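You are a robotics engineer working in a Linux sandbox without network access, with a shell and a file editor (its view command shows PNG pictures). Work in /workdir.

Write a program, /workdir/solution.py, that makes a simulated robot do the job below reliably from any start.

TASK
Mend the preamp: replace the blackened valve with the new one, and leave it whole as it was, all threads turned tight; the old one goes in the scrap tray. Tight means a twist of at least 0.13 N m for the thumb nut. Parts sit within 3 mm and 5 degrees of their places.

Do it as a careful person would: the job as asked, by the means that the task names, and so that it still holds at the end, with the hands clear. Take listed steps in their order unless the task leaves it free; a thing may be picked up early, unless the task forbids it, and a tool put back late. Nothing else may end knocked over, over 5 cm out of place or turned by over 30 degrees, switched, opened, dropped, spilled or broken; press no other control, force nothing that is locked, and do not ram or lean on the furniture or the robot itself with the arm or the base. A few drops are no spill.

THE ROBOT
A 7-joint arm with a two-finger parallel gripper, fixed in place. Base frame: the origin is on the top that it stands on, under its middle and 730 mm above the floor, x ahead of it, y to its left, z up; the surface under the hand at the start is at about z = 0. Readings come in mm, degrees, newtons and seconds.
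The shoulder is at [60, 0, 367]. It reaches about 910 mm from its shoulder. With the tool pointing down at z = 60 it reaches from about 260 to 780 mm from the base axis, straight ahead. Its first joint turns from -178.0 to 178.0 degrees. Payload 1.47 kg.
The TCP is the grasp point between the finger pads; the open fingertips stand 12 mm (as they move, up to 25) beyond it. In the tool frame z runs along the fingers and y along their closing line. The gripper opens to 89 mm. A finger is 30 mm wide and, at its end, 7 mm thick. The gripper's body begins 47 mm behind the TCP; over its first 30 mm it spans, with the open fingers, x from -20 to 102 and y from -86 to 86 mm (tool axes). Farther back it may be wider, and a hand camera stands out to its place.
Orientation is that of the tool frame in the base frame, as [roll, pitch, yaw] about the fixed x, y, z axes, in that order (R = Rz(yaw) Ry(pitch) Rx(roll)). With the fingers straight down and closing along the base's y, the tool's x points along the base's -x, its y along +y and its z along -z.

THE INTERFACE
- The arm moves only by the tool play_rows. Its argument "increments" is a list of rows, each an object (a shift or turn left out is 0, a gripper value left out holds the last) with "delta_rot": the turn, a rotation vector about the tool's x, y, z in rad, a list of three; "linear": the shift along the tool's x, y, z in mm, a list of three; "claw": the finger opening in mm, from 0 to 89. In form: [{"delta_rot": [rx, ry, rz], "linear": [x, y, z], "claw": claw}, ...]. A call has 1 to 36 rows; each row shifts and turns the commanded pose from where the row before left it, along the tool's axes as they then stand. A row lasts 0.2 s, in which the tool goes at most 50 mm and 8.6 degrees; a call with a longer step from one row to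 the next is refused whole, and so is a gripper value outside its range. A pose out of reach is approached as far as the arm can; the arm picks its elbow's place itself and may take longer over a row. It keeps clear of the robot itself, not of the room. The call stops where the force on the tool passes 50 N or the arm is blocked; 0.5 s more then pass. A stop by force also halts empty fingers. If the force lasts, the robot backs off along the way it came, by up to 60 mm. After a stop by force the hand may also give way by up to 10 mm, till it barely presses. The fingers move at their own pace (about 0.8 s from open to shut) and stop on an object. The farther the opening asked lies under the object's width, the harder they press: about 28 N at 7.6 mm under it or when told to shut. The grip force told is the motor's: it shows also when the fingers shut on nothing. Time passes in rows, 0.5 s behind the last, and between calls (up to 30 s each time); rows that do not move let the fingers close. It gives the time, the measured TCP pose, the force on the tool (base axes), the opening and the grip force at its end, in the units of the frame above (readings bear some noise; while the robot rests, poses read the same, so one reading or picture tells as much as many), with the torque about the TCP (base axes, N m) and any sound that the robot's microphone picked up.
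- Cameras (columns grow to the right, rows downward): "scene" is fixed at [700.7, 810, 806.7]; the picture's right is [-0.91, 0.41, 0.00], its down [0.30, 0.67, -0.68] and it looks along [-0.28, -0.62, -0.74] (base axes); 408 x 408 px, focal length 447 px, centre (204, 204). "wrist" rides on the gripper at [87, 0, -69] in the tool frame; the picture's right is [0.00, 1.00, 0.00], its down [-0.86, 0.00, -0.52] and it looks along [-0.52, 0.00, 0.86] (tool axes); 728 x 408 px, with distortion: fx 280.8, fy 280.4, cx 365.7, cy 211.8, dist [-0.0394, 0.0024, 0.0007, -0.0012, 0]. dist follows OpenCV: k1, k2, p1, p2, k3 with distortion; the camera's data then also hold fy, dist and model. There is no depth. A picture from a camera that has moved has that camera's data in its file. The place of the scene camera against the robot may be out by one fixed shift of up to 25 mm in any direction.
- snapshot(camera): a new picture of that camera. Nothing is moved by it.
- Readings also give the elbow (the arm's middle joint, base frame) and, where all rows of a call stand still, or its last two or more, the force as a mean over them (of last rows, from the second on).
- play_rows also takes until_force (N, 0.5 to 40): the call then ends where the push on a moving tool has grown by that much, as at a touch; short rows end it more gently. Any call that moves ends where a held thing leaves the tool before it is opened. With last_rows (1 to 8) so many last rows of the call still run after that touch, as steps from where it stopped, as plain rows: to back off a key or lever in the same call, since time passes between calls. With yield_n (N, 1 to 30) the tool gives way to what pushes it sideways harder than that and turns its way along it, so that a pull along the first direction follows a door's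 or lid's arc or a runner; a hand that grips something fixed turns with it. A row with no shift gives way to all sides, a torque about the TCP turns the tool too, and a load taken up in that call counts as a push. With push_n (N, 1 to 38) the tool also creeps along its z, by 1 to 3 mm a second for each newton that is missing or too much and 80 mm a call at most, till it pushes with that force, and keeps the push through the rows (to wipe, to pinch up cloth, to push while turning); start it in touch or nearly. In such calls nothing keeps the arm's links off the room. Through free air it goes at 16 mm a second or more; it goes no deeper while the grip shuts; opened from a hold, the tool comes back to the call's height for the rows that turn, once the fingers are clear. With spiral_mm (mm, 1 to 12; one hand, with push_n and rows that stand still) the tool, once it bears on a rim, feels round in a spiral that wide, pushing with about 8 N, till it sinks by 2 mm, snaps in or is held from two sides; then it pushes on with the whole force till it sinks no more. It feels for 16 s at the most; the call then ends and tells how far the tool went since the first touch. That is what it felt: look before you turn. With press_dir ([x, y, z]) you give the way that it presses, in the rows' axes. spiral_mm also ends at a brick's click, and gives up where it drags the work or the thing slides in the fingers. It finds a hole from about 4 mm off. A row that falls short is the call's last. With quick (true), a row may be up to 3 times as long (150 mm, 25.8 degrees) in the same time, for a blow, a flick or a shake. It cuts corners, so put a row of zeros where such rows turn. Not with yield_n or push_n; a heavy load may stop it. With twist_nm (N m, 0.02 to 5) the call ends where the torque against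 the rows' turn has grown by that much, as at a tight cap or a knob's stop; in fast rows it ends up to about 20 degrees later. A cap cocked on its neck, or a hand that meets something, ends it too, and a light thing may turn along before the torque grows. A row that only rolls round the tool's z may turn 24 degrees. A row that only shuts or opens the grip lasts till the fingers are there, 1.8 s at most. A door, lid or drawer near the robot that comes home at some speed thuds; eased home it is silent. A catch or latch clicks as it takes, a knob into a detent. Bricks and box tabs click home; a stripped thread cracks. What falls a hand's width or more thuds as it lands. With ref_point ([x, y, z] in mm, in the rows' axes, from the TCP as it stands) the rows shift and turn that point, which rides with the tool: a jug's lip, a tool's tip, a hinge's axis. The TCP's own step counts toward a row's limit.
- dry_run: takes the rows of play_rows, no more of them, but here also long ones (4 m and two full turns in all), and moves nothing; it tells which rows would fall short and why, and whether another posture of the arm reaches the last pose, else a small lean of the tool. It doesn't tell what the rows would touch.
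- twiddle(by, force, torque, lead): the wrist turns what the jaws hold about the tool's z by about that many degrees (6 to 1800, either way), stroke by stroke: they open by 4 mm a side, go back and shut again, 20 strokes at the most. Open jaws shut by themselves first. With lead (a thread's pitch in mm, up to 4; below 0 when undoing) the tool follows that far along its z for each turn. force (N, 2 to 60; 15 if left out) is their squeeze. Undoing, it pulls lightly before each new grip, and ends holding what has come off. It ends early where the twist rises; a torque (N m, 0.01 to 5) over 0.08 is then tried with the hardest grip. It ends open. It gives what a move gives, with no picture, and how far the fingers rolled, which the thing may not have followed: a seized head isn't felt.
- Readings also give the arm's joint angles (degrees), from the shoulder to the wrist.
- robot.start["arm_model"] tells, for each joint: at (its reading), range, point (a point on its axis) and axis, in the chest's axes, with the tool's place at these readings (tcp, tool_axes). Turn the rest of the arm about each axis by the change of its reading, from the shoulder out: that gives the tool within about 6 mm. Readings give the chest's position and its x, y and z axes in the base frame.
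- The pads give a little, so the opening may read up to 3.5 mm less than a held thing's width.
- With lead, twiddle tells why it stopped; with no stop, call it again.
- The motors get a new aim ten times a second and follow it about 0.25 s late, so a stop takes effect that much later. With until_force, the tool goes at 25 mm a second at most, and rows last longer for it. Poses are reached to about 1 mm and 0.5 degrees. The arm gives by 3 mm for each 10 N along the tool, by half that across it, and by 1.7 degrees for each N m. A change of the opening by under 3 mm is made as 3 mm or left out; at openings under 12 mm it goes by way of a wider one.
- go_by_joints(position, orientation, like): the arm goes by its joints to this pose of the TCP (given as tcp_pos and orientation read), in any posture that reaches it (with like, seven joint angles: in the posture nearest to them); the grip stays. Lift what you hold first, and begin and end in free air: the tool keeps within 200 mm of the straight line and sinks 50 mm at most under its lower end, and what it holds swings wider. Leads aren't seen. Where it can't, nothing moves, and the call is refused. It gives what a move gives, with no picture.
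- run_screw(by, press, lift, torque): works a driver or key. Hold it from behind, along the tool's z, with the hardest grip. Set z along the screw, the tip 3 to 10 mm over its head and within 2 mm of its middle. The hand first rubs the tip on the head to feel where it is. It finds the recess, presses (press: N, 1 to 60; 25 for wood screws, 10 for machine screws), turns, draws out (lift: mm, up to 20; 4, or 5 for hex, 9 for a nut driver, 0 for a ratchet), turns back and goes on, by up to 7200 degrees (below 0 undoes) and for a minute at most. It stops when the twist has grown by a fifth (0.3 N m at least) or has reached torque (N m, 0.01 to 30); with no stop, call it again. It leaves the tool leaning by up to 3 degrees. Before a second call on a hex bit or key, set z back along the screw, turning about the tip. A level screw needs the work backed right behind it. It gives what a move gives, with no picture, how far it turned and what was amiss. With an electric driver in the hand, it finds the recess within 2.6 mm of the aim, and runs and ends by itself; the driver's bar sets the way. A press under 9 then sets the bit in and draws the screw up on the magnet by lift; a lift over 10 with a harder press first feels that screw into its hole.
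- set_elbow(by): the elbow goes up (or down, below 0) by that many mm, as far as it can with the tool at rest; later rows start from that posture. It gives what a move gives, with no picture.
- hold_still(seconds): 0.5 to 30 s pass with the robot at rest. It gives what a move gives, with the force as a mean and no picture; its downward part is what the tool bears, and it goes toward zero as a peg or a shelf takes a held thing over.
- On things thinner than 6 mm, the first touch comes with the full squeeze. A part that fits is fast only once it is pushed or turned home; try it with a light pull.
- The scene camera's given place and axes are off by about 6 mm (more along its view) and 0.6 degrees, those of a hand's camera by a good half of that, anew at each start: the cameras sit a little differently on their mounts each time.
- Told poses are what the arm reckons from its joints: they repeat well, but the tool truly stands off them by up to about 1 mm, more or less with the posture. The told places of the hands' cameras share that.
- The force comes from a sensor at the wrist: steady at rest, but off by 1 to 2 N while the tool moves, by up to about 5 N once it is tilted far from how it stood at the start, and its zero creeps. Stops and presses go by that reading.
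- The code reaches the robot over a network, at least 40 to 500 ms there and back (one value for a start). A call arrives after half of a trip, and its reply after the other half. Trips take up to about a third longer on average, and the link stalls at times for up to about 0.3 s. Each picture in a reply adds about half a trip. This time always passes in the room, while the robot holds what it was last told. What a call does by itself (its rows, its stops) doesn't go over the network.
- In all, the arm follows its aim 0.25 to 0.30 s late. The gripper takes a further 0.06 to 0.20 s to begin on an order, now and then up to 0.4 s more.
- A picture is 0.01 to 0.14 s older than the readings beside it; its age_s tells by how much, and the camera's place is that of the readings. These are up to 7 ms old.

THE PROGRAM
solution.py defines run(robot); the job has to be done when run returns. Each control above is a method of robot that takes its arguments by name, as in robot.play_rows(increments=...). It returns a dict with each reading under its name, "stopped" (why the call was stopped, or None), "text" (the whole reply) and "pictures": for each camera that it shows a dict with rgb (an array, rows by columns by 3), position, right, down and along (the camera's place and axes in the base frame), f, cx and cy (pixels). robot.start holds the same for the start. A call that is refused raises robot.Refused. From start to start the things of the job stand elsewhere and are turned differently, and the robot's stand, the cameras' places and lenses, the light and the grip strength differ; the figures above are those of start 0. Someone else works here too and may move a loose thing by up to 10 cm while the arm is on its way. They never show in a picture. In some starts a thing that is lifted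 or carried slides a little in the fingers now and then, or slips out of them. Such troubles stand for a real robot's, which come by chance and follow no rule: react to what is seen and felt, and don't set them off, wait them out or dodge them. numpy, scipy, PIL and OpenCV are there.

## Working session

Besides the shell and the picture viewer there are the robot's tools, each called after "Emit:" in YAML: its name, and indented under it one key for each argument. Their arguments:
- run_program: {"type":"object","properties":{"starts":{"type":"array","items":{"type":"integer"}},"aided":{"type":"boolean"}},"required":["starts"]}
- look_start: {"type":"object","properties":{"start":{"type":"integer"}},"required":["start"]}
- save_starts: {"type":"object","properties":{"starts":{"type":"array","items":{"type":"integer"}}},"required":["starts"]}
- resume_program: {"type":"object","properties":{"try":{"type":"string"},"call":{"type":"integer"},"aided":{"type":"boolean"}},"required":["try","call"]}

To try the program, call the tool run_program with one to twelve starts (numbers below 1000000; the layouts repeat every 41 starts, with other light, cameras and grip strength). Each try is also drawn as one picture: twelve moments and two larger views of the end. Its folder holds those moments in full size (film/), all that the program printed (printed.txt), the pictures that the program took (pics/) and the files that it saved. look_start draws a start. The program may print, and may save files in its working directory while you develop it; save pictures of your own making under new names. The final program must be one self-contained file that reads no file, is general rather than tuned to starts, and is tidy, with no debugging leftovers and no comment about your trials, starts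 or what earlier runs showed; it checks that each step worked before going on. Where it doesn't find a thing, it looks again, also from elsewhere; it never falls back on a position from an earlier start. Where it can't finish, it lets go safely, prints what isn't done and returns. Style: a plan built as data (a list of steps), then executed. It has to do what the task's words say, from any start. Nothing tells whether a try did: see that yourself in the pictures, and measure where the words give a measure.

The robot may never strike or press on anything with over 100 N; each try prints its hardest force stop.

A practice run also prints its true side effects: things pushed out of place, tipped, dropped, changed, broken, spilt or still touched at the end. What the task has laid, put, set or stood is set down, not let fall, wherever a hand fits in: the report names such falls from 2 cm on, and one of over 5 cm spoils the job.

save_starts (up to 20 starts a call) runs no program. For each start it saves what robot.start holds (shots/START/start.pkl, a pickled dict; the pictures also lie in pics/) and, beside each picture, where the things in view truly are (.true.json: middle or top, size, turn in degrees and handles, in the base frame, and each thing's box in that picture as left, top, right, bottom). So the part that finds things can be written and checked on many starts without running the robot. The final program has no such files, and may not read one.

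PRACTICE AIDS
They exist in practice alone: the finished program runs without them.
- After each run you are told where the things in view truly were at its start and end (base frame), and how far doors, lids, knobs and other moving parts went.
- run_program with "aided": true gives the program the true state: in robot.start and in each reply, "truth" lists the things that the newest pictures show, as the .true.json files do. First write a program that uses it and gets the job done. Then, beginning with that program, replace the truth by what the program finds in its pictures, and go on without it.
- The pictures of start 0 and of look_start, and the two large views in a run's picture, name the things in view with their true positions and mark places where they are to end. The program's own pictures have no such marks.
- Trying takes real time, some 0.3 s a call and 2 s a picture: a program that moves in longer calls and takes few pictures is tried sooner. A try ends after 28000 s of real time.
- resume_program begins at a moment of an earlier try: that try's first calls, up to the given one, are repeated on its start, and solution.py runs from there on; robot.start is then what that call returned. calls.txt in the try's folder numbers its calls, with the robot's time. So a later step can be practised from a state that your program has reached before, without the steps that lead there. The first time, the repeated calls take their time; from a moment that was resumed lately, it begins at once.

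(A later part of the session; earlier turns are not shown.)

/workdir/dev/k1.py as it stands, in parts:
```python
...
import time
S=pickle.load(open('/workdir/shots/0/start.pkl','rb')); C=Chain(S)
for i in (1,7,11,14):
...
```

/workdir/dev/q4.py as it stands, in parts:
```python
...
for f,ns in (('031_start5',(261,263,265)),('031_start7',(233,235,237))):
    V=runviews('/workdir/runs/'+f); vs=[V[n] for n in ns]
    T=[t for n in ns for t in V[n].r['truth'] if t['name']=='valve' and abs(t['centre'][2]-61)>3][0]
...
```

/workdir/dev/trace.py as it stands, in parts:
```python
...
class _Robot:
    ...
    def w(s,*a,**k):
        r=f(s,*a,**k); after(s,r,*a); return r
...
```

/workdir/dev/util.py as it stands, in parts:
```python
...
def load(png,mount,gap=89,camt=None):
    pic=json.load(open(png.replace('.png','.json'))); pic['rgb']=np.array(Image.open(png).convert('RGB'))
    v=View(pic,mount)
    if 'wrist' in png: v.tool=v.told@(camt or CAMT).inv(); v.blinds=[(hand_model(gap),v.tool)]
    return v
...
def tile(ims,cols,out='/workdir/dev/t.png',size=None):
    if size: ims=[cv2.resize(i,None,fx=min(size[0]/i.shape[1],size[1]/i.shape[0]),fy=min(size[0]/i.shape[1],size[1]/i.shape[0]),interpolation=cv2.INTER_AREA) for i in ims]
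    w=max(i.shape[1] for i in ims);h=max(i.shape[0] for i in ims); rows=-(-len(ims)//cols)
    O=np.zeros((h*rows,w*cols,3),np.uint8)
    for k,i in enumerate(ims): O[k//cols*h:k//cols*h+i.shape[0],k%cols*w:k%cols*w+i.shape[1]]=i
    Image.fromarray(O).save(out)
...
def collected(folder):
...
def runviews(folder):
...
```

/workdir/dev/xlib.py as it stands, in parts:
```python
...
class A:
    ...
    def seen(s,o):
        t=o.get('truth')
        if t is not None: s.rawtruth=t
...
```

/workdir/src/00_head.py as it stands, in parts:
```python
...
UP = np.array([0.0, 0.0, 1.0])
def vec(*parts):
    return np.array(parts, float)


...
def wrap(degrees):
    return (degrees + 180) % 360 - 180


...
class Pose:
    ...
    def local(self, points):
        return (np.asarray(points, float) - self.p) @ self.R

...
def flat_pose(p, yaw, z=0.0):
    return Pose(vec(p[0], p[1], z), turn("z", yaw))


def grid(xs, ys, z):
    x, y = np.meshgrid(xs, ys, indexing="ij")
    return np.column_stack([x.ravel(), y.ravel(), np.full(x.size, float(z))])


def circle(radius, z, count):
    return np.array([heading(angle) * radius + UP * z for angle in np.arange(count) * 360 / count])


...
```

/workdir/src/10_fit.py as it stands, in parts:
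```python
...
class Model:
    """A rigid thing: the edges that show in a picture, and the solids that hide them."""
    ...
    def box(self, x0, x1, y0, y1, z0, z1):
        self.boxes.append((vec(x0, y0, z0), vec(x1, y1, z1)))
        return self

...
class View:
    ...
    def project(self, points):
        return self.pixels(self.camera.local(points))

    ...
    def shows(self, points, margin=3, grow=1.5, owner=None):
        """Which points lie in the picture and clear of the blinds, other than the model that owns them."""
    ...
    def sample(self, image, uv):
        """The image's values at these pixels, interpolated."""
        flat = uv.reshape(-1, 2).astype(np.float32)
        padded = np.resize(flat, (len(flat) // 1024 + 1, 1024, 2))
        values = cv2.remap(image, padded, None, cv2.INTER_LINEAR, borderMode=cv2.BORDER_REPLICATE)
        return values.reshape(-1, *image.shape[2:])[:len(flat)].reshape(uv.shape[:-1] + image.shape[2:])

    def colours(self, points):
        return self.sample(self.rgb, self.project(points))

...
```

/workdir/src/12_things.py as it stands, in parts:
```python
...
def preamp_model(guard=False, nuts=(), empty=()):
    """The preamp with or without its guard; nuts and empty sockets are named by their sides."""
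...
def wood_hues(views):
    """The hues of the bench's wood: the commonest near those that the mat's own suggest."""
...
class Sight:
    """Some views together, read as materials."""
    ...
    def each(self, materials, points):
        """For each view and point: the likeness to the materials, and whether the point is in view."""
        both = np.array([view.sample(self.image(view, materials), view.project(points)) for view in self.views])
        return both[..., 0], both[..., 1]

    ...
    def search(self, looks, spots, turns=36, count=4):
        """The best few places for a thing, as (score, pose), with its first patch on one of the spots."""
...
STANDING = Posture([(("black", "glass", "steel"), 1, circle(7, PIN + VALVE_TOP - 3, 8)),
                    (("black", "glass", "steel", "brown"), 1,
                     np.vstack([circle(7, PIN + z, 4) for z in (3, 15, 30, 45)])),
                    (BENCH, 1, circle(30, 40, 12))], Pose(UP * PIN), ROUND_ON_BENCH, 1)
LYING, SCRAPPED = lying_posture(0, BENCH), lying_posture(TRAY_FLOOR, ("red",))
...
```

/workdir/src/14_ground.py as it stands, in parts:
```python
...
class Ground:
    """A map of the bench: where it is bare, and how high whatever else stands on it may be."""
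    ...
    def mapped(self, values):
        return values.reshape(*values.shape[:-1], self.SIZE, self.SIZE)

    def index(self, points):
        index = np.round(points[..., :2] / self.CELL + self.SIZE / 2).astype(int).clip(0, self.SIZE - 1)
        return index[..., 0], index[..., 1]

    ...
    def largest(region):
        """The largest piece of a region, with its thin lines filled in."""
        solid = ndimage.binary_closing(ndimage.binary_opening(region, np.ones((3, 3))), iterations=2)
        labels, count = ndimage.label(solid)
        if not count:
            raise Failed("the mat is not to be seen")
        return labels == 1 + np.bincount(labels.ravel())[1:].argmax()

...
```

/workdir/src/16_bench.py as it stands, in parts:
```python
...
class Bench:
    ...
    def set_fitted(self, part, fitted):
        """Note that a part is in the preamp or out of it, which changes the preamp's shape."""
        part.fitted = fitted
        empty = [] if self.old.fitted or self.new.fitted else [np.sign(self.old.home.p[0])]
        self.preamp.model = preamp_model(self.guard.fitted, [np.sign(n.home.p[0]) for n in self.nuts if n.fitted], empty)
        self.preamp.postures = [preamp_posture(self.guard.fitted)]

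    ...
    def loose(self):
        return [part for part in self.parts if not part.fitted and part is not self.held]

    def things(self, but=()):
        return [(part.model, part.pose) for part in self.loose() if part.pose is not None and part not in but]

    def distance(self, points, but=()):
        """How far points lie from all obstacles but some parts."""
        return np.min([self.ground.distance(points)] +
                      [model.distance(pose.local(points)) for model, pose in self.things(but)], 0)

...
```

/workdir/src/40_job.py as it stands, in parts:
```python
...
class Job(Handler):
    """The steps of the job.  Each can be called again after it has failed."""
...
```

View /workdir/dev/t.png

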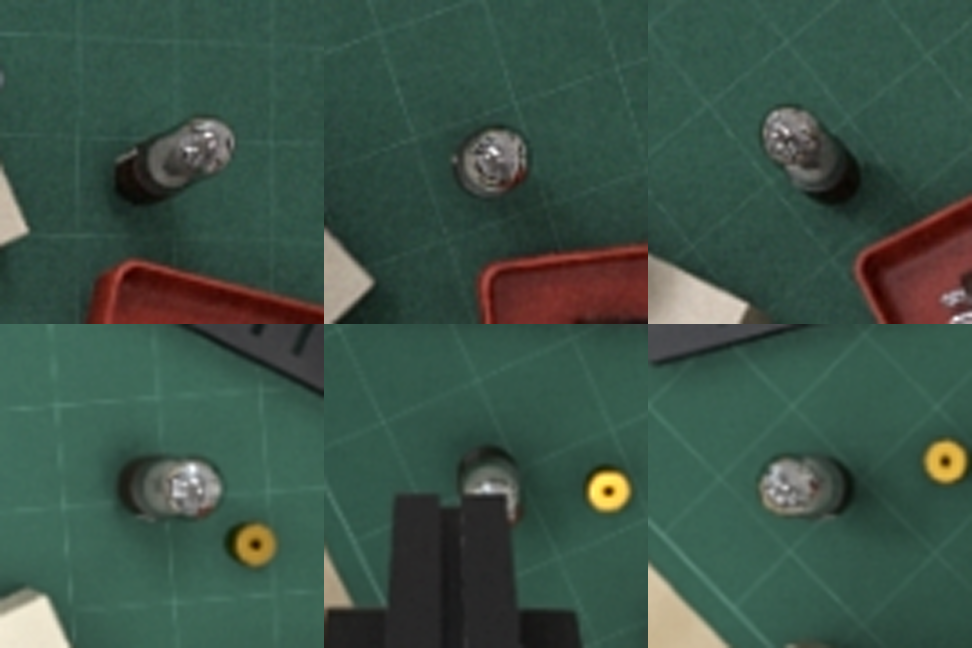

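```bash
cd /workdir; grep -h 'press<' runs/034_start[01]/trace.txt | cut -c200-420; for s in 0 2; do W=170 dev/ctx 034 $s "jaws missed" 9 0 | grep -v 'travel<\|look$'; done; W=170 dev/ctx 034 3 "no rim" 16 0 | grep -v 'look$'; W=170 dev/ctx 034 1 "out of reach" 10 0 | grep -v 'look$'; W=170 dev/ctx 034 7 "slipped" 6 0 | grep -v 'look$'
```

```text
or is held from two sides; the commanded pose is now the measured o heard: snap
or is held from two sides; the commanded pose is now the measured o heard: snap
#294 563.50 touch<touch<travel uf10 [629.8,225.7,71.9] az -90.10 q7 111 F [0.1,-0.3,0.1] Mz 0.00 gap 37.50 
 fit 58 match 0.93 moved [ 0.57 -0.39 0.01] [0. 0. 0.]
 seen left thumb nut True [630.57 224.81 0.01] -180.00 err [ 0.6 -1.2] true z 7.0 yaw 109.0 tilt 0
#297 566.00 come_down<close_on<pick_up [630.3,225.2,60.5] az -90.10 q7 111 F [0.0,-0.6,0.0] Mz 0.00 gap 37.50 
#298 568.60 touch<touch<come_down uf6 [630.0,225.8,26.9] az -90.10 q7 111 F [0.0,-0.3,-0.2] Mz 0.00 gap 37.50 
#299 570.00 grip<shut_on<close_on [630.0,225.8,26.9] az -90.10 q7 111 F [0.1,-0.4,-0.2] Mz 0.00 gap 0.00 
 FAILED the jaws missed the left thumb nut
#424 749.50 touch<touch<travel uf10 [434.1,163.2,73.3] az 30.10 q7 -6 F [-0.9,0.1,0.2] Mz 0.01 gap 37.40 
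 fit 58 match 0.91 moved [-0.08 0.33 0.07] [-0. -0. 0.]
 seen left thumb nut True [434.05 163.9 0.07] -134.80 err [ 0. -0.1] true z 7.0 yaw 129.0 tilt 0
#427 751.40 come_down<close_on<pick_up [434.7,163.7,60.5] az 30.10 q7 -6 F [-0.9,0.1,-0.1] Mz 0.02 gap 37.40 
#428 753.80 touch<touch<come_down uf6 [434.7,163.9,27.4] az 30.10 q7 -6 F [-0.9,-0.1,0.1] Mz 0.02 gap 37.40 
#429 755.10 grip<shut_on<close_on [434.7,163.9,27.4] az 30.10 q7 -6 F [-0.8,0.0,0.3] Mz 0.01 gap 0.00 
 FAILED the jaws missed the left thumb nut
#283 568.60 come_down<close_on<pick_up [615.8,135.9,58.7] az 149.80 q7 -134 F [-0.3,-0.2,0.2] Mz 0.00 gap 60.10 
#284 571.30 touch<touch<come_down uf6 [615.5,135.6,25.8] az 149.80 q7 -135 F [-0.4,-0.4,0.3] Mz -0.01 gap 60.10 
#285 573.30 grip<shut_on<close_on [615.2,135.6,25.8] az 149.90 q7 -135 F [0.3,-0.8,0.0] Mz 0.00 gap 43.90 
 hold [ 0.15 0. 15.75] [-180. -0.16 -0.07]
#286 574.70 pick_up<fetch<fit_guard [615.1,135.6,35.7] az 149.80 q7 -135 F [-0.2,-0.4,-1.3] Mz -0.01 gap 43.90 
#287 575.90 pick_up<fetch<fit_guard [615.2,135.4,70.5] az 149.80 q7 -135 F [-0.4,-0.7,-0.7] Mz -0.01 gap 43.90 
#288 577.60 travel<line_up<fit_guard [615.0,135.9,179.8] az 149.80 q7 -135 F [-0.5,-0.7,-0.6] Mz -0.01 gap 43.90 
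#289 584.50 swing<travel<line_up [505.8,320.3,180.1] az -123.20 q7 158 F [0.0,-0.4,-1.2] Mz 0.00 gap 43.90 
#290 586.40 touch<touch<travel uf10 [505.6,320.5,158.1] az -123.10 q7 158 F [-0.1,-0.2,-0.6] Mz 0.00 gap 43.90 
 best(7) 214 match 0.89 moved [-0.28 0.17 0.31] [-0.01 0.05 -0.01]
 grasp [ 0.16 0.33 15.44] [179.99 -0.21 -0.06] vs home
 fit 184 match 1.00 moved [ 0.36 -0.48 -0. ] [-0. 0. 0.03]
 seen preamp True [505.73 319.57 -0. ] -123.11 err [-0.2 -0.3] true z 58.0 yaw -123.0 tilt 0
#293 589.90 line_up<fit_guard [504.6,320.4,142.6] az -123.10 q7 158 F [0.2,-0.3,-0.9] Mz 0.00 gap 43.90 
#294 592.30 touch<touch<line_up uf3.0 [504.7,320.5,126.6] az -123.20 q7 158 F [0.4,-0.5,-1.0] Mz -0.04 gap 43.90 
 FAILED the guard meets no rim
#261 455.20 touch<touch<travel uf10 [644.6,164.9,70.9] az 135.10 q7 -119 F [0.1,0.0,0.0] Mz 0.01 gap 60.50 
 fit 214 match 0.98 moved [ 0.61 -0.08 0.16] [-0.01 0.09 -0.1 ]
 seen guard True [645.48 164.78 10.26] 135.01 err [-0.5 -0.2] true z 5.0 yaw 135.0 tilt 0
#264 457.50 come_down<close_on<pick_up [645.7,164.9,58.2] az 135.10 q7 -119 F [-0.3,-0.2,-0.2] Mz 0.00 gap 60.50 
#265 459.90 touch<touch<come_down uf6 [645.8,164.7,25.5] az 135.10 q7 -119 F [-0.2,0.1,-0.1] Mz 0.01 gap 60.50 
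#266 461.70 grip<shut_on<close_on [645.6,164.7,25.3] az 135.10 q7 -119 F [0.0,-0.2,0.1] Mz 0.01 gap 44.00 
 hold [ 0.14 0. 15.04] [180. -0.09 0.09]
#267 462.90 pick_up<fetch<fit_guard [644.8,164.9,35.1] az 135.10 q7 -119 F [-0.2,-0.1,-1.2] Mz 0.01 gap 44.00 
#268 463.80 pick_up<fetch<fit_guard [643.7,165.0,68.4] az 135.00 q7 -119 F [-0.5,-0.5,-1.3] Mz 0.01 gap 44.00 
 FAILED the place of the guard is out of reach
 hold [-0.1 0. 15.34] [-180. 0.13 -179.99]
#297 510.90 pick_up<fetch<fit_guard [630.0,149.7,35.2] az 104.80 q7 -88 F [-0.3,0.5,-1.3] Mz -0.01 gap 44.00 
#298 512.50 pick_up<fetch<fit_guard [629.6,150.0,69.9] az 104.80 q7 -88 F [0.0,0.6,-1.2] Mz 0.00 gap 44.00 
#299 513.70 travel<line_up<fit_guard [629.6,150.2,178.5] az 104.80 q7 -89 F [-0.6,0.7,-0.7] Mz 0.00 gap 43.50 
#300 514.40 swing<travel<line_up [630.1,150.5,180.0] az 104.80 q7 -89 F [-0.1,0.8,-0.4] Mz 0.00 gap 9.70 STOP the held thing left the tool heard: thud
 FAILED the arm didn't get there: the held thing left the tool
 FAILED the guard slipped out of the jaws
```

```bash
cd /workdir; cat >> dev/util.py <<'E'
def rebuild(folder,n=None):
    "a Job as it stood at look n, with the ground of the last survey before it"
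    V=runviews('/workdir/runs/'+folder); ns=sorted(V); n=max(k for k in ns if n is None or k<=n); v=V[n]
    st=pickle.load(open('/workdir/shots/0/start.pkl','rb'))
    class R: start=st
    J=Job(R()); b=J.bench; S=[k for k in ns if V[k].tool.p[2]>320 and k<=n][-3:]
    b.old.home=b.new.home=Pose(vec(30,0,36))
    def setparts(v):
        for p in b.parts:
            fitted,pose=v.r['parts'][p.name]; p.fitted=fitted; p.pose=pose and Pose(*pose)
        b.set_fitted(b.guard,b.guard.fitted)
        for p in b.parts:
            if p.pose: p.posture=p.postures[0] if 'valve' not in p.name else STANDING if p.pose.tilt<30 else SCRAPPED if p is b.old else LYING
        b.held=next((p for p in b.parts if p.name==v.r['held']),None); b.grasp=v.held and v.grasp
    nxt=[k for k in ns if k>S[-1]]; setparts(V[nxt[0]] if nxt else v)
    b.wood=wood_hues([V[k] for k in S]); b.ground=Ground(Sight([V[k] for k in S],b.wood),b.things()); setparts(v)
    J.arm.aim=J.arm.pose=v.tool; J.arm.gap=v.r['gap']; J.views=[V[k] for k in S]; J.V=V
    return J
def mapimage(J,marks=()):
    g=J.bench.ground; S=Sight(J.views,J.bench.wood)
    col=np.zeros((len(g.cells),3)); w=np.zeros(len(g.cells))
    for v in J.views:
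        k=v.shows(g.cells)&(w==0); col[k]=v.colours(g.cells[k]); w[k]=1
    a=np.clip(g.mapped(col.T).transpose(1,2,0)*1.3,0,255); b=a*0.5
    b[...,0]+=np.clip(g.heights*1.5,0,127); b[...,2]+=(g.room>6)*120
    b[g.mapped(np.min([m.distance(p.local(g.cells+UP*5)) for m,p in J.bench.things()],0))<3]=255,255,0
    for m in marks: b[g.index(m)]=0,255,0
    for r in (310,670,780): b[g.index(circle(r,0,200)+J.chain.foot)]=255,255,255
    f=lambda x: cv2.resize(np.ascontiguousarray(x[220+20:220+190,220-60:220+150][::-1,::-1]).astype(np.uint8),None,fx=2.5,fy=2.5,interpolation=cv2.INTER_NEAREST)
    return [f(a),f(b)]
E
cat > dev/q2.py <<'E'
exec(open('/workdir/dev/util.py').read())
J=rebuild('034_start5'); K=rebuild('034_start7')
print([(p.name,p.pose and p.pose.p) for p in K.bench.loose()])
tile(mapimage(J)+mapimage(K),2)
E
python dev/q2.py
```

```text
[('preamp', array([347.21,  99.78,   0.53])), ('scrap tray', array([495.35, -34.84,  -0.  ])), ('guard', array([681.93, 159.95,   8.58])), ('left thumb nut', array([540.03,  90.46,   0.07])), ('right thumb nut', array([583.74,  45.4 ,   0.07])), ('blackened valve', array([468.46, -16.52,  18.86]))]
```

View /workdir/dev/t.png

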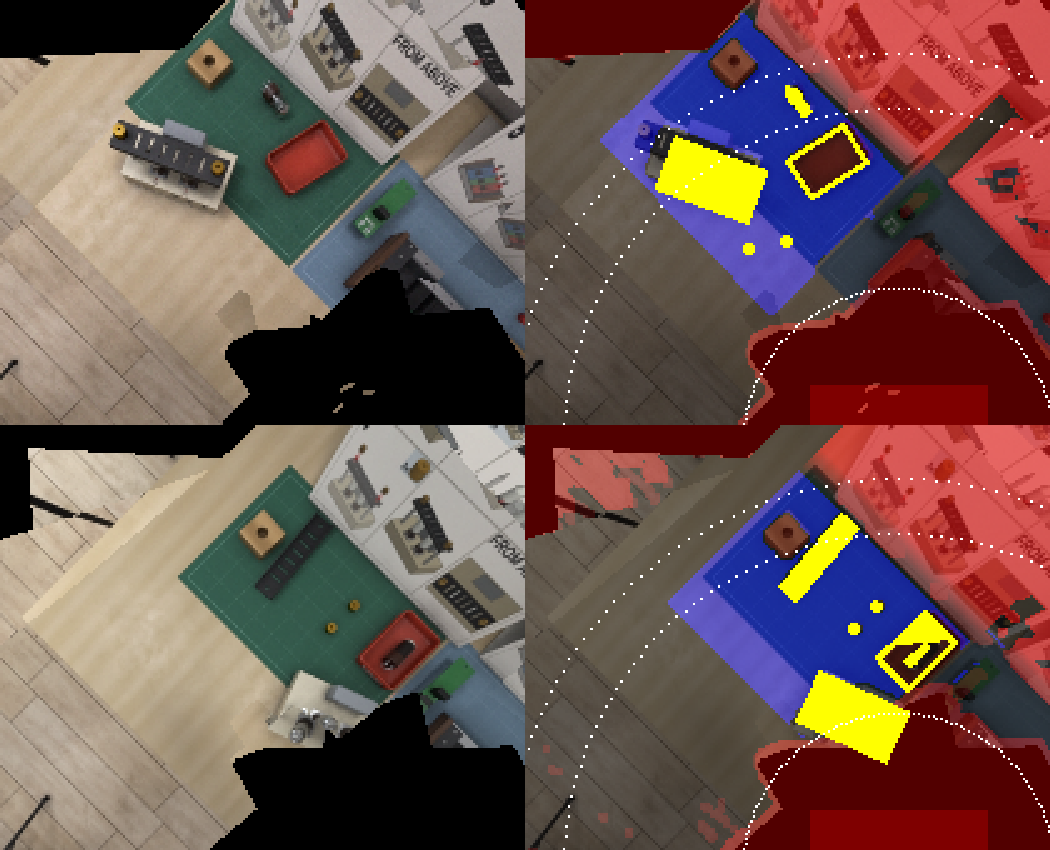

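```bash
cd /workdir; ls runs/*/log.pkl 2>/dev/null | sed 's/.*runs.//; s/.log.pkl//' | tr '\n' ' '; echo; ls shots | tr '\n' ' '; cat dev/collect.py | head -30
```

```text
005_start0 006_start0 008_start0 009_start0 010_start0 011_start0 019_start0 019_start1 019_start10 019_start11 019_start2 019_start3 019_start4 019_start5 019_start6 019_start7 019_start8 019_start9 
0 1 10 11 12 13 14 15 16 17 18 19 2 20 21 22 23 24 25 26 27 28 29 3 30 31 32 33 34 35 36 37 38 39 4 40 5 6 7 8 9 
import pickle
def run(robot):
    arm=Arm(robot); C=arm.chain; log=[]; truth={}
    snap=robot.snapshot
    def see(o):
        for t in o.get('truth') or []:
            if 'centre' in t: truth[(t['name'],t['centre'][2]>30 if t['name']=='valve' else tuple(np.round(np.array(t['centre'][:2])/30)) if t['name']=='thumb nut' else 0)]=t
    see(robot.start)
    def look(tag):
        o=robot.snapshot(camera='wrist'); see(o); pic=dict(o['pictures']['wrist']); pic.pop('rgb'); log.append((tag,pic,arm.gap,o.get('truth'),arm.pose.p,arm.pose.R))
    def swing(P):
        q,e=C.solve([P]); t=arm.text.split('\n')[0]
        if e[0]<=0: print('unreachable',P.p); return False
        try: arm.swing(P,q[0])
        except Failed as f: print(f); return False
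        print(t,arm.text.split('\n')[0],np.round(q[0]),np.round(arm.joints-q[0]),np.round(e,2),np.round(arm.pose.p-P.p,1)); return True
    v=View(robot.start['pictures']['scene']); r,g,b=v.rgb.transpose(2,0,1)
    m=ndimage.binary_opening((g>1.5*r)&(g>1.05*b)&(g>25),iterations=2)
    yy,xx=np.nonzero(m); mid=np.median(v.at_height(np.c_[xx,yy],0.),0); az=C.bearing(mid); print('mat',mid,az,m.sum())
    arm.go(Pose(vec(*arm.aim.p[:2],400),arm.aim.R),claw=0)
    for a,r,l in((-30,330,40),(0,330,40),(30,330,40),(15,560,20),(-15,560,20)):
        swing(Pose(C.shoulder+heading(az+a)*r+UP*390,downward(az+a,l))); look('survey')
    g=truth[('valve guard',0)]; c=vec(*g['centre'][:2],0); b=C.bearing(c)
    swing(Pose(c+UP*250,downward(b+135))); arm.grip(50); look('cal')
    for dz in(-70,0,60):
        arm.roll(90); arm.go(arm.aim.raised(dz)); look('cal')
    s=vec(*truth[('valve',False)]['centre']); b=C.bearing(s); arm.grip(89)
    for a,l,d in((0,40,190),(35,40,170)):
        R=downward(b+a,l); P=Pose(s,R@np.eye(3)); cam=(Pose(vec(0,0,0),R)@arm.camera)
```

```bash
cd /workdir; cat > dev/q5.py <<'E'
exec(open('/workdir/dev/util.py').read())
ims=[]
for s in range(12):
    V,T,m=collected(f'/workdir/runs/019_start{s}'); vs=V['survey']
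    wood=wood_hues(vs); things=[(preamp_model(True),T['preamp'])]
    g=Ground(Sight(vs,wood),things)
    like=g.mapped(Sight(vs,wood).each(('mat',),g.cells)[0]>0.4).any(0)
    middle,(l,w),a=cv2.minAreaRect(g.cells[g.largest(like).ravel()][:,:2].astype(np.float32))
    a=min((a+90*q for q in range(4)),key=lambda x:abs(wrap(x-135))); F=flat_pose(middle,a)
    P=F(grid(np.arange(-200,520,3),np.arange(-420,420,3),0)); col=np.zeros((len(P),3)); w=np.zeros(len(P))
    for v in vs[::-1]:
        k=v.shows(P); col[k]+=v.colours(P[k]); w[k]+=1
    ims.append(np.clip((col/np.maximum(w,1)[:,None]).reshape(240,280,3)*1.1,0,255).astype(np.uint8)[:,:])
tile(ims,4)
E
python dev/q5.py
```

```text
(no output)
```

View /workdir/dev/t.png

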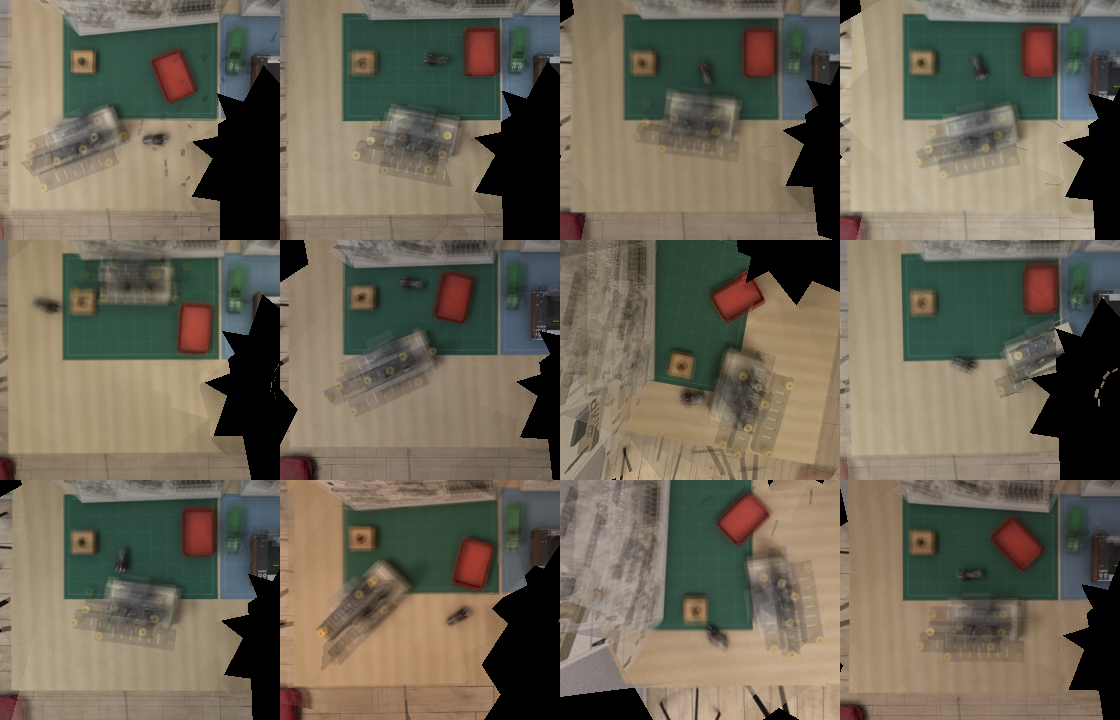

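```bash
cd /workdir; cat > dev/q5.py <<'E'
exec(open('/workdir/dev/util.py').read())
D=np.arange(0,330,5)
def steps(sight,side,half):
    points=side(grid(D,np.linspace(-half,half,40),0)).reshape(len(D),40,3)
    out=[]
    for v in sight.views:
        uv=v.project(points); h=v.sample(v.hues,uv); seen=v.sample(v.clear,uv)>0.9
        st=np.ma.array(h[4:]-h[:-4],mask=np.repeat(~(seen[4:]&seen[:-4])[...,None],3,2))
        m=np.ma.median(st,1).filled(0)*((seen[4:]&seen[:-4]).mean(1,keepdims=True)>0.4)
        out.append(np.linalg.norm(m/(0.02,0.02,0.05),axis=1))
    return np.max(out,0)
sets=[collected(f'/workdir/runs/019_start{s}')[0]['survey'][:3] for s in range(12)]+[list(runviews(f'/workdir/runs/034_start{s}').values())[:3] for s in (0,1,2,3,5,7)]
for vs in sets:
    wood=wood_hues(vs); S=Sight(vs,wood); g=Ground(S,[(Model().box(0,1,0,1,0,1),Pose(0*UP))])
    like=g.mapped(S.each(('mat',),g.cells)[0]>0.4).any(0)
    middle,(l,w),a=cv2.minAreaRect(g.cells[g.largest(like).ravel()][:,:2].astype(np.float32)); o=[]
    for q,(ahead,aside) in enumerate([(l,w),(w,l)]*2):
        if -20<wrap(a+90*q)<170:
            s=steps(S,flat_pose(middle,a+90*q)@Pose(vec(ahead/2,0,0)),aside/2); d=D[2:-2]; k=d>25
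            big=d[k][s[k]>1]
            o.append((round(wrap(a+90*q)),f"first {big[:1]} inner max {s[(d>25)&(d<(250 if aside>400 else 140))].max():.1f} edge {s[d>(250 if aside>400 else 140)].max():.1f}"))
    print(sorted(o))
E
python dev/q5.py 2>&1 | grep -v Warn
```

```text
[(45, 'first [30] inner max 2.0 edge 10.4'), (135, 'first [30] inner max 6.2 edge 5.7')]
[(45, 'first [30] inner max 2.2 edge 10.9'), (135, 'first [30] inner max 5.3 edge 5.1')]
[(45, 'first [30] inner max 1.9 edge 4.8'), (135, 'first [30] inner max 2.5 edge 3.9')]
[(45, 'first [30] inner max 2.0 edge 3.1'), (135, 'first [50] inner max 2.7 edge 3.6')]
[(45, 'first [35] inner max 1.9 edge 10.9'), (135, 'first [270] inner max 0.5 edge 6.2')]
[(45, 'first [30] inner max 1.9 edge 3.1'), (135, 'first [55] inner max 1.5 edge 3.6')]
[(10, 'first [30] inner max 7.4 edge 1.8'), (100, 'first [30] inner max 3.4 edge 5.2')]
[(43, 'first [35] inner max 1.9 edge 10.7'), (133, 'first [270] inner max 0.6 edge 4.6')]
[(45, 'first [30] inner max 1.9 edge 3.6'), (135, 'first [30] inner max 5.1 edge 4.2')]
[(45, 'first [30] inner max 2.5 edge 5.0'), (135, 'first [85] inner max 1.5 edge 7.6')]
[(0, 'first [30] inner max 8.7 edge 2.2'), (90, 'first [30] inner max 1.8 edge 3.3')]
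[(45, 'first [35] inner max 1.6 edge 4.2'), (135, 'first [30] inner max 13.4 edge 3.0')]
[(44, 'first [30] inner max 1.9 edge 3.2'), (134, 'first [30] inner max 3.5 edge 4.3')]
[(45, 'first [30] inner max 2.1 edge 3.1'), (135, 'first [35] inner max 2.7 edge 5.4')]
[(45, 'first [30] inner max 2.3 edge 0.0'), (135, 'first [30] inner max 5.2 edge 4.2')]
[(45, 'first [35] inner max 2.2 edge 0.0'), (135, 'first [40] inner max 2.4 edge 3.3')]
[(44, 'first [] inner max 0.0 edge 0.0'), (134, 'first [65] inner max 1.2 edge 4.3')]
[(43, 'first [30] inner max 1.8 edge 4.7'), (133, 'first [270] inner max 0.7 edge 4.3')]
```

```bash
cd /workdir; cat > dev/st <<'E'
#!/usr/bin/env python3
import sys,glob,re
for f in sorted(glob.glob(f'/workdir/runs/{sys.argv[1]}_start*/trace.txt'),key=lambda s:int(re.search(r'start(\d+)',s)[1])):
    out=[];step=''
    for l in open(f):
        if l.startswith('=='): step=l[3:].strip(); out.append('|')
        m=re.search(r'touch<(line_up|sink|press_home) +\{.until_force.: ([\d.]+)\} \[[^\]]*, ([\d.]+)\]',l)
        if m: out.append(m[1][0]+m[3])
        m=re.search(r'twiddle.*rolled: ([-\d.]+)',l)
        if m: out.append('tw'+m[1].split('.')[0]+('!' if 'rose' in l else ''))
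        if 'FAILED' in l: out.append('F')
        if 'heard' in l: out.append(l.split('heard: ')[1].split()[0])
    print(re.search(r'start\d+',f)[0],re.sub(r'(\| )+','| ',' '.join(out)))
E
chmod +x dev/st; dev/st 034; sed -n '/== screw on the right/,$p' runs/034_start1/trace.txt | grep 'roll<screw\|twiddle' | sed -e 's/, /,/g' -e 's/  */ /g' -e "s/{.*}//" | cut -c1-200
```

```text
start0 | pop | l104.7 p103.4 snap | l136.1 s124.0 | F l142.5 s137.5 tw1! | l142.5 s137.8 tw10! |
start1 | pop | l101.7 p100.4 snap | F l132.6 s120.5 | l142.6 s142.2 s141.1 s137.8 tw1! | l142.3 s141.2 s137.4 tw1! |
start2 | pop | l102.2 p100.5 p100.3 p101.5 F l101.8 p100.6 p101.7 | l132.7 s121.5 | F F F
start3 | pop | l106.1 p104.7 snap | l126.6 F l132.2 s121.4 | l144.1 s143.3 s143.4 s143.5 s144.2 s144.1 s144.2 s143.0 s139.5 tw1! | l142.5 s142.2 s142.2 s142.3 s142.4 s142.3 s141.6 s141.7 s137.7 tw10! |
start5 | F F F
start7 | pop | l102.0 p100.7 p100.5 snap | thud F F F F
#430 726.80 roll<screw_down<fit_nut  [373.2,220.1,136.3] az -114.90 q7 149 F [-3.7,-1.9,4.2] Mz 0.04 gap 19.50 
#436 738.10 roll<screw_down<fit_nut  [373.3,220.6,136.0] az -114.90 q7 150 F [-2.7,-0.7,3.3] Mz 0.02 gap 19.20 
#442 749.20 roll<screw_down<fit_nut  [373.3,220.3,134.9] az -114.80 q7 150 F [-2.7,0.1,2.8] Mz 0.02 gap 20.00 
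#447 759.10 roll<screw_down<fit_nut  [373.3,220.7,134.8] az -115.00 q7 150 F [-2.9,1.1,0.5] Mz 0.02 gap 19.50 
#451 768.10 roll<screw_down<fit_nut  [373.3,220.8,133.7] az -115.20 q7 150 F [-2.1,0.7,0.1] Mz -0.01 gap 19.20 
#455 777.00 roll<screw_down<fit_nut  [373.1,220.3,133.2] az -115.10 q7 150 F [-1.5,-3.1,1.0] Mz 0.00 gap 20.00 
#459 785.80 roll<screw_down<fit_nut  [373.3,220.1,132.4] az -115.20 q7 150 F [-1.8,-2.5,1.3] Mz 0.03 gap 20.00 
#463 793.10 roll<screw_down<fit_nut  [373.3,218.8,132.4] az 111.90 q7 -73 F [-0.6,0.4,0.5] Mz 0.02 gap 19.20 STOP stopped in row 5: the torque grew by the amount asked; the commanded pose is now the m
#468 809.30 twiddle<<genexpr><screw_down  [373.8,219.8,132.7] az 26.20 q7 11 F [-0.4,0.0,0.3] Mz 0.02 gap 29.10 STOP the twist at the wrist rose to the torque asked for fingers rolled: 1.0 | strokes: 
```

```bash
cd /workdir; for s in 1 3; do sed -n '/== screw on the left/,$p' runs/034_start$s/trace.txt | grep 'vs home \[\|touch<sink\|touch<line\|seen preamp\|let_go<\|shut_on<screw' | grep -v 'grip<let\|^$' | awk '/shut_on/{if(k++>1)next} !/shut_on/{k=0} {print}' | sed -e 's/, /,/g' -e 's/  */ /g' -e "s/{.*}//" -e 's/Mz.*//' -e 's/grasp.*vs/ vs/' -e 's/true z.*//' -e 's/az.*F/F/' -e 's/^#[0-9]* [0-9.]* //' -e 's/touch<touch<//' | tr '\n' ';' | sed 's/;seen/\nseen/g; s/; seen/\nseen/g'; echo; done
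```

```text
 seen preamp True [441.03 264.98 -0.25] -146.31 err [0. 0.] ;line_up  [511.7,312.6,142.6] F [-0.2,0.1,0.3] ;  vs home [-2.85 0.22 9.6 ];sink  [509.8,311.2,142.2] F [-0.7,-0.6,0.4] ;  vs home [-0.54 0.04 9.6 ];sink  [509.6,311.0,141.1] F [-1.1,-1.5,0.4] ;sink  [509.3,310.9,137.8] F [-0.4,-0.3,0.3] ;let_go<fit_nut [509.4,310.8,137.8] F [-0.7,-0.1,0.3] ;let_go<fit_nut [509.4,310.8,183.6] F [-0.1,0.0,-0.1] 
seen preamp True [440.83 264.69 -0.23] -146.17 err [-0.1 -0.3] ;grip<shut_on<screw_down [509.1,310.8,137.7] F [0.1,-0.2,0.2] ;grip<shut_on<screw_down [509.1,310.4,136.1] F [-0.1,-1.7,0.5] 
seen preamp True [441.52 265.11 0.43] -146.34 err [0.5 0.1] ;line_up  [374.6,222.6,142.3] F [0.0,-0.1,0.3] ;  vs home [-2.57 -1.62 9.6 ];sink  [373.2,219.5,141.2] F [-0.4,0.0,-0.3] ;sink  [373.0,219.7,137.4] F [-0.6,-0.2,0.5] ;let_go<fit_nut [373.0,219.7,137.4] F [-1.4,-2.1,1.2] ;let_go<fit_nut [373.3,220.4,182.8] F [-0.3,0.0,-0.1] 
seen preamp True [441.86 265.53 -0.03] -146.43 err [0.8 0.5] ;grip<shut_on<screw_down [373.4,219.6,137.2] F [0.4,-2.5,0.1] ;grip<shut_on<screw_down [373.6,219.8,137.0] F [0.2,-2.5,0.5] ;
 seen preamp True [505.6 319.74 -0.77] -123.05 err [-0.3 -0.1] ;line_up  [551.4,386.0,144.1] F [0.3,-0.2,-0.2] ;  vs home [2.43 1.16 9.6 ];sink  [551.4,388.7,143.3] F [-0.5,-0.4,-0.4] ;  vs home [ 0.14 -0.71 8.42];sink  [551.4,388.8,143.4] F [-1.0,-0.4,0.3] ;sink  [551.5,388.8,143.5] F [-1.1,-0.9,0.9] ;  vs home [ 0.03 -0.97 8.44];sink  [552.6,388.6,144.2] F [-0.5,-0.5,0.8] ;  vs home [-0.59 0.68 9.6 ];sink  [552.8,389.0,144.1] F [-0.3,-0.4,0.3] ;  vs home [-0.88 0.74 9.6 ];sink  [552.3,389.1,144.2] F [-0.6,-0.8,0.9] ;  vs home [-0.75 0.26 9.6 ];sink  [551.2,388.8,143.0] F [-1.0,-0.7,-0.3] ;sink  [550.8,388.8,139.5] F [-0.6,-0.5,0.1] ;let_go<fit_nut [550.8,388.8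,139.5] F [-2.7,-1.3,0.6] ;let_go<fit_nut [551.1,389.1,184.5] F [-0.3,-0.7,0.0] 
seen preamp True [506.11 319.44 -1.3 ] -123.15 err [ 0.2 -0.4] ;grip<shut_on<screw_down [551.0,388.5,136.1] F [-0.1,0.7,0.0] ;grip<shut_on<screw_down [551.4,388.7,135.9] F [0.4,0.5,-0.2] 
seen preamp True [505.62 320.55 -0.37] -122.94 err [-0.3 0.8] ;line_up  [463.0,248.9,142.5] F [-0.2,-0.6,0.3] ;  vs home [1.87 2. 9.6 ];sink  [462.8,252.1,142.2] F [-0.7,-0.3,0.1] ;  vs home [-0.65 0.35 9.6 ];sink  [462.1,251.8,142.2] F [-0.4,-0.6,0.3] ;  vs home [ 0.1 -0.12 9.6 ];sink  [462.1,252.0,142.3] F [-0.6,-0.3,0.4] ;  vs home [-0.16 -0.33 9.6 ];sink  [463.4,251.9,142.4] F [0.1,-0.3,-0.1] ;  vs home [-0.81 0.76 9.6 ];sink  [462.5,252.2,142.3] F [-0.5,-0.3,0.1] ;  vs home [-0.59 -0.08 9.6 ];sink  [461.9,252.0,141.6] F [-1.0,-0.2,-0.1] ;  vs home [-0.2 -1.61 7.74];sink  [461.8,251.4,141.7] F [-0.8,-0.4,0.1] ;sink  [461.2,251.2,137.7] F [-0.4,0.3,-0.6] ;let_go<fit_nut [461.1,251.3,137.7] F [-2.4,0.0,-1.5] ;let_go<fit_nut [461.7,250.7,183.2] F [0.1,-0.2,-0.5] 
seen preamp True [506.04 320.4 -1.19] -123.26 err [0.1 0.5] ;grip<shut_on<screw_down [461.3,251.7,136.7] F [-0.3,-1.6,-0.1] ;grip<shut_on<screw_down [461.4,251.6,136.0] F [-0.2,-0.6,0.1] ;
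```

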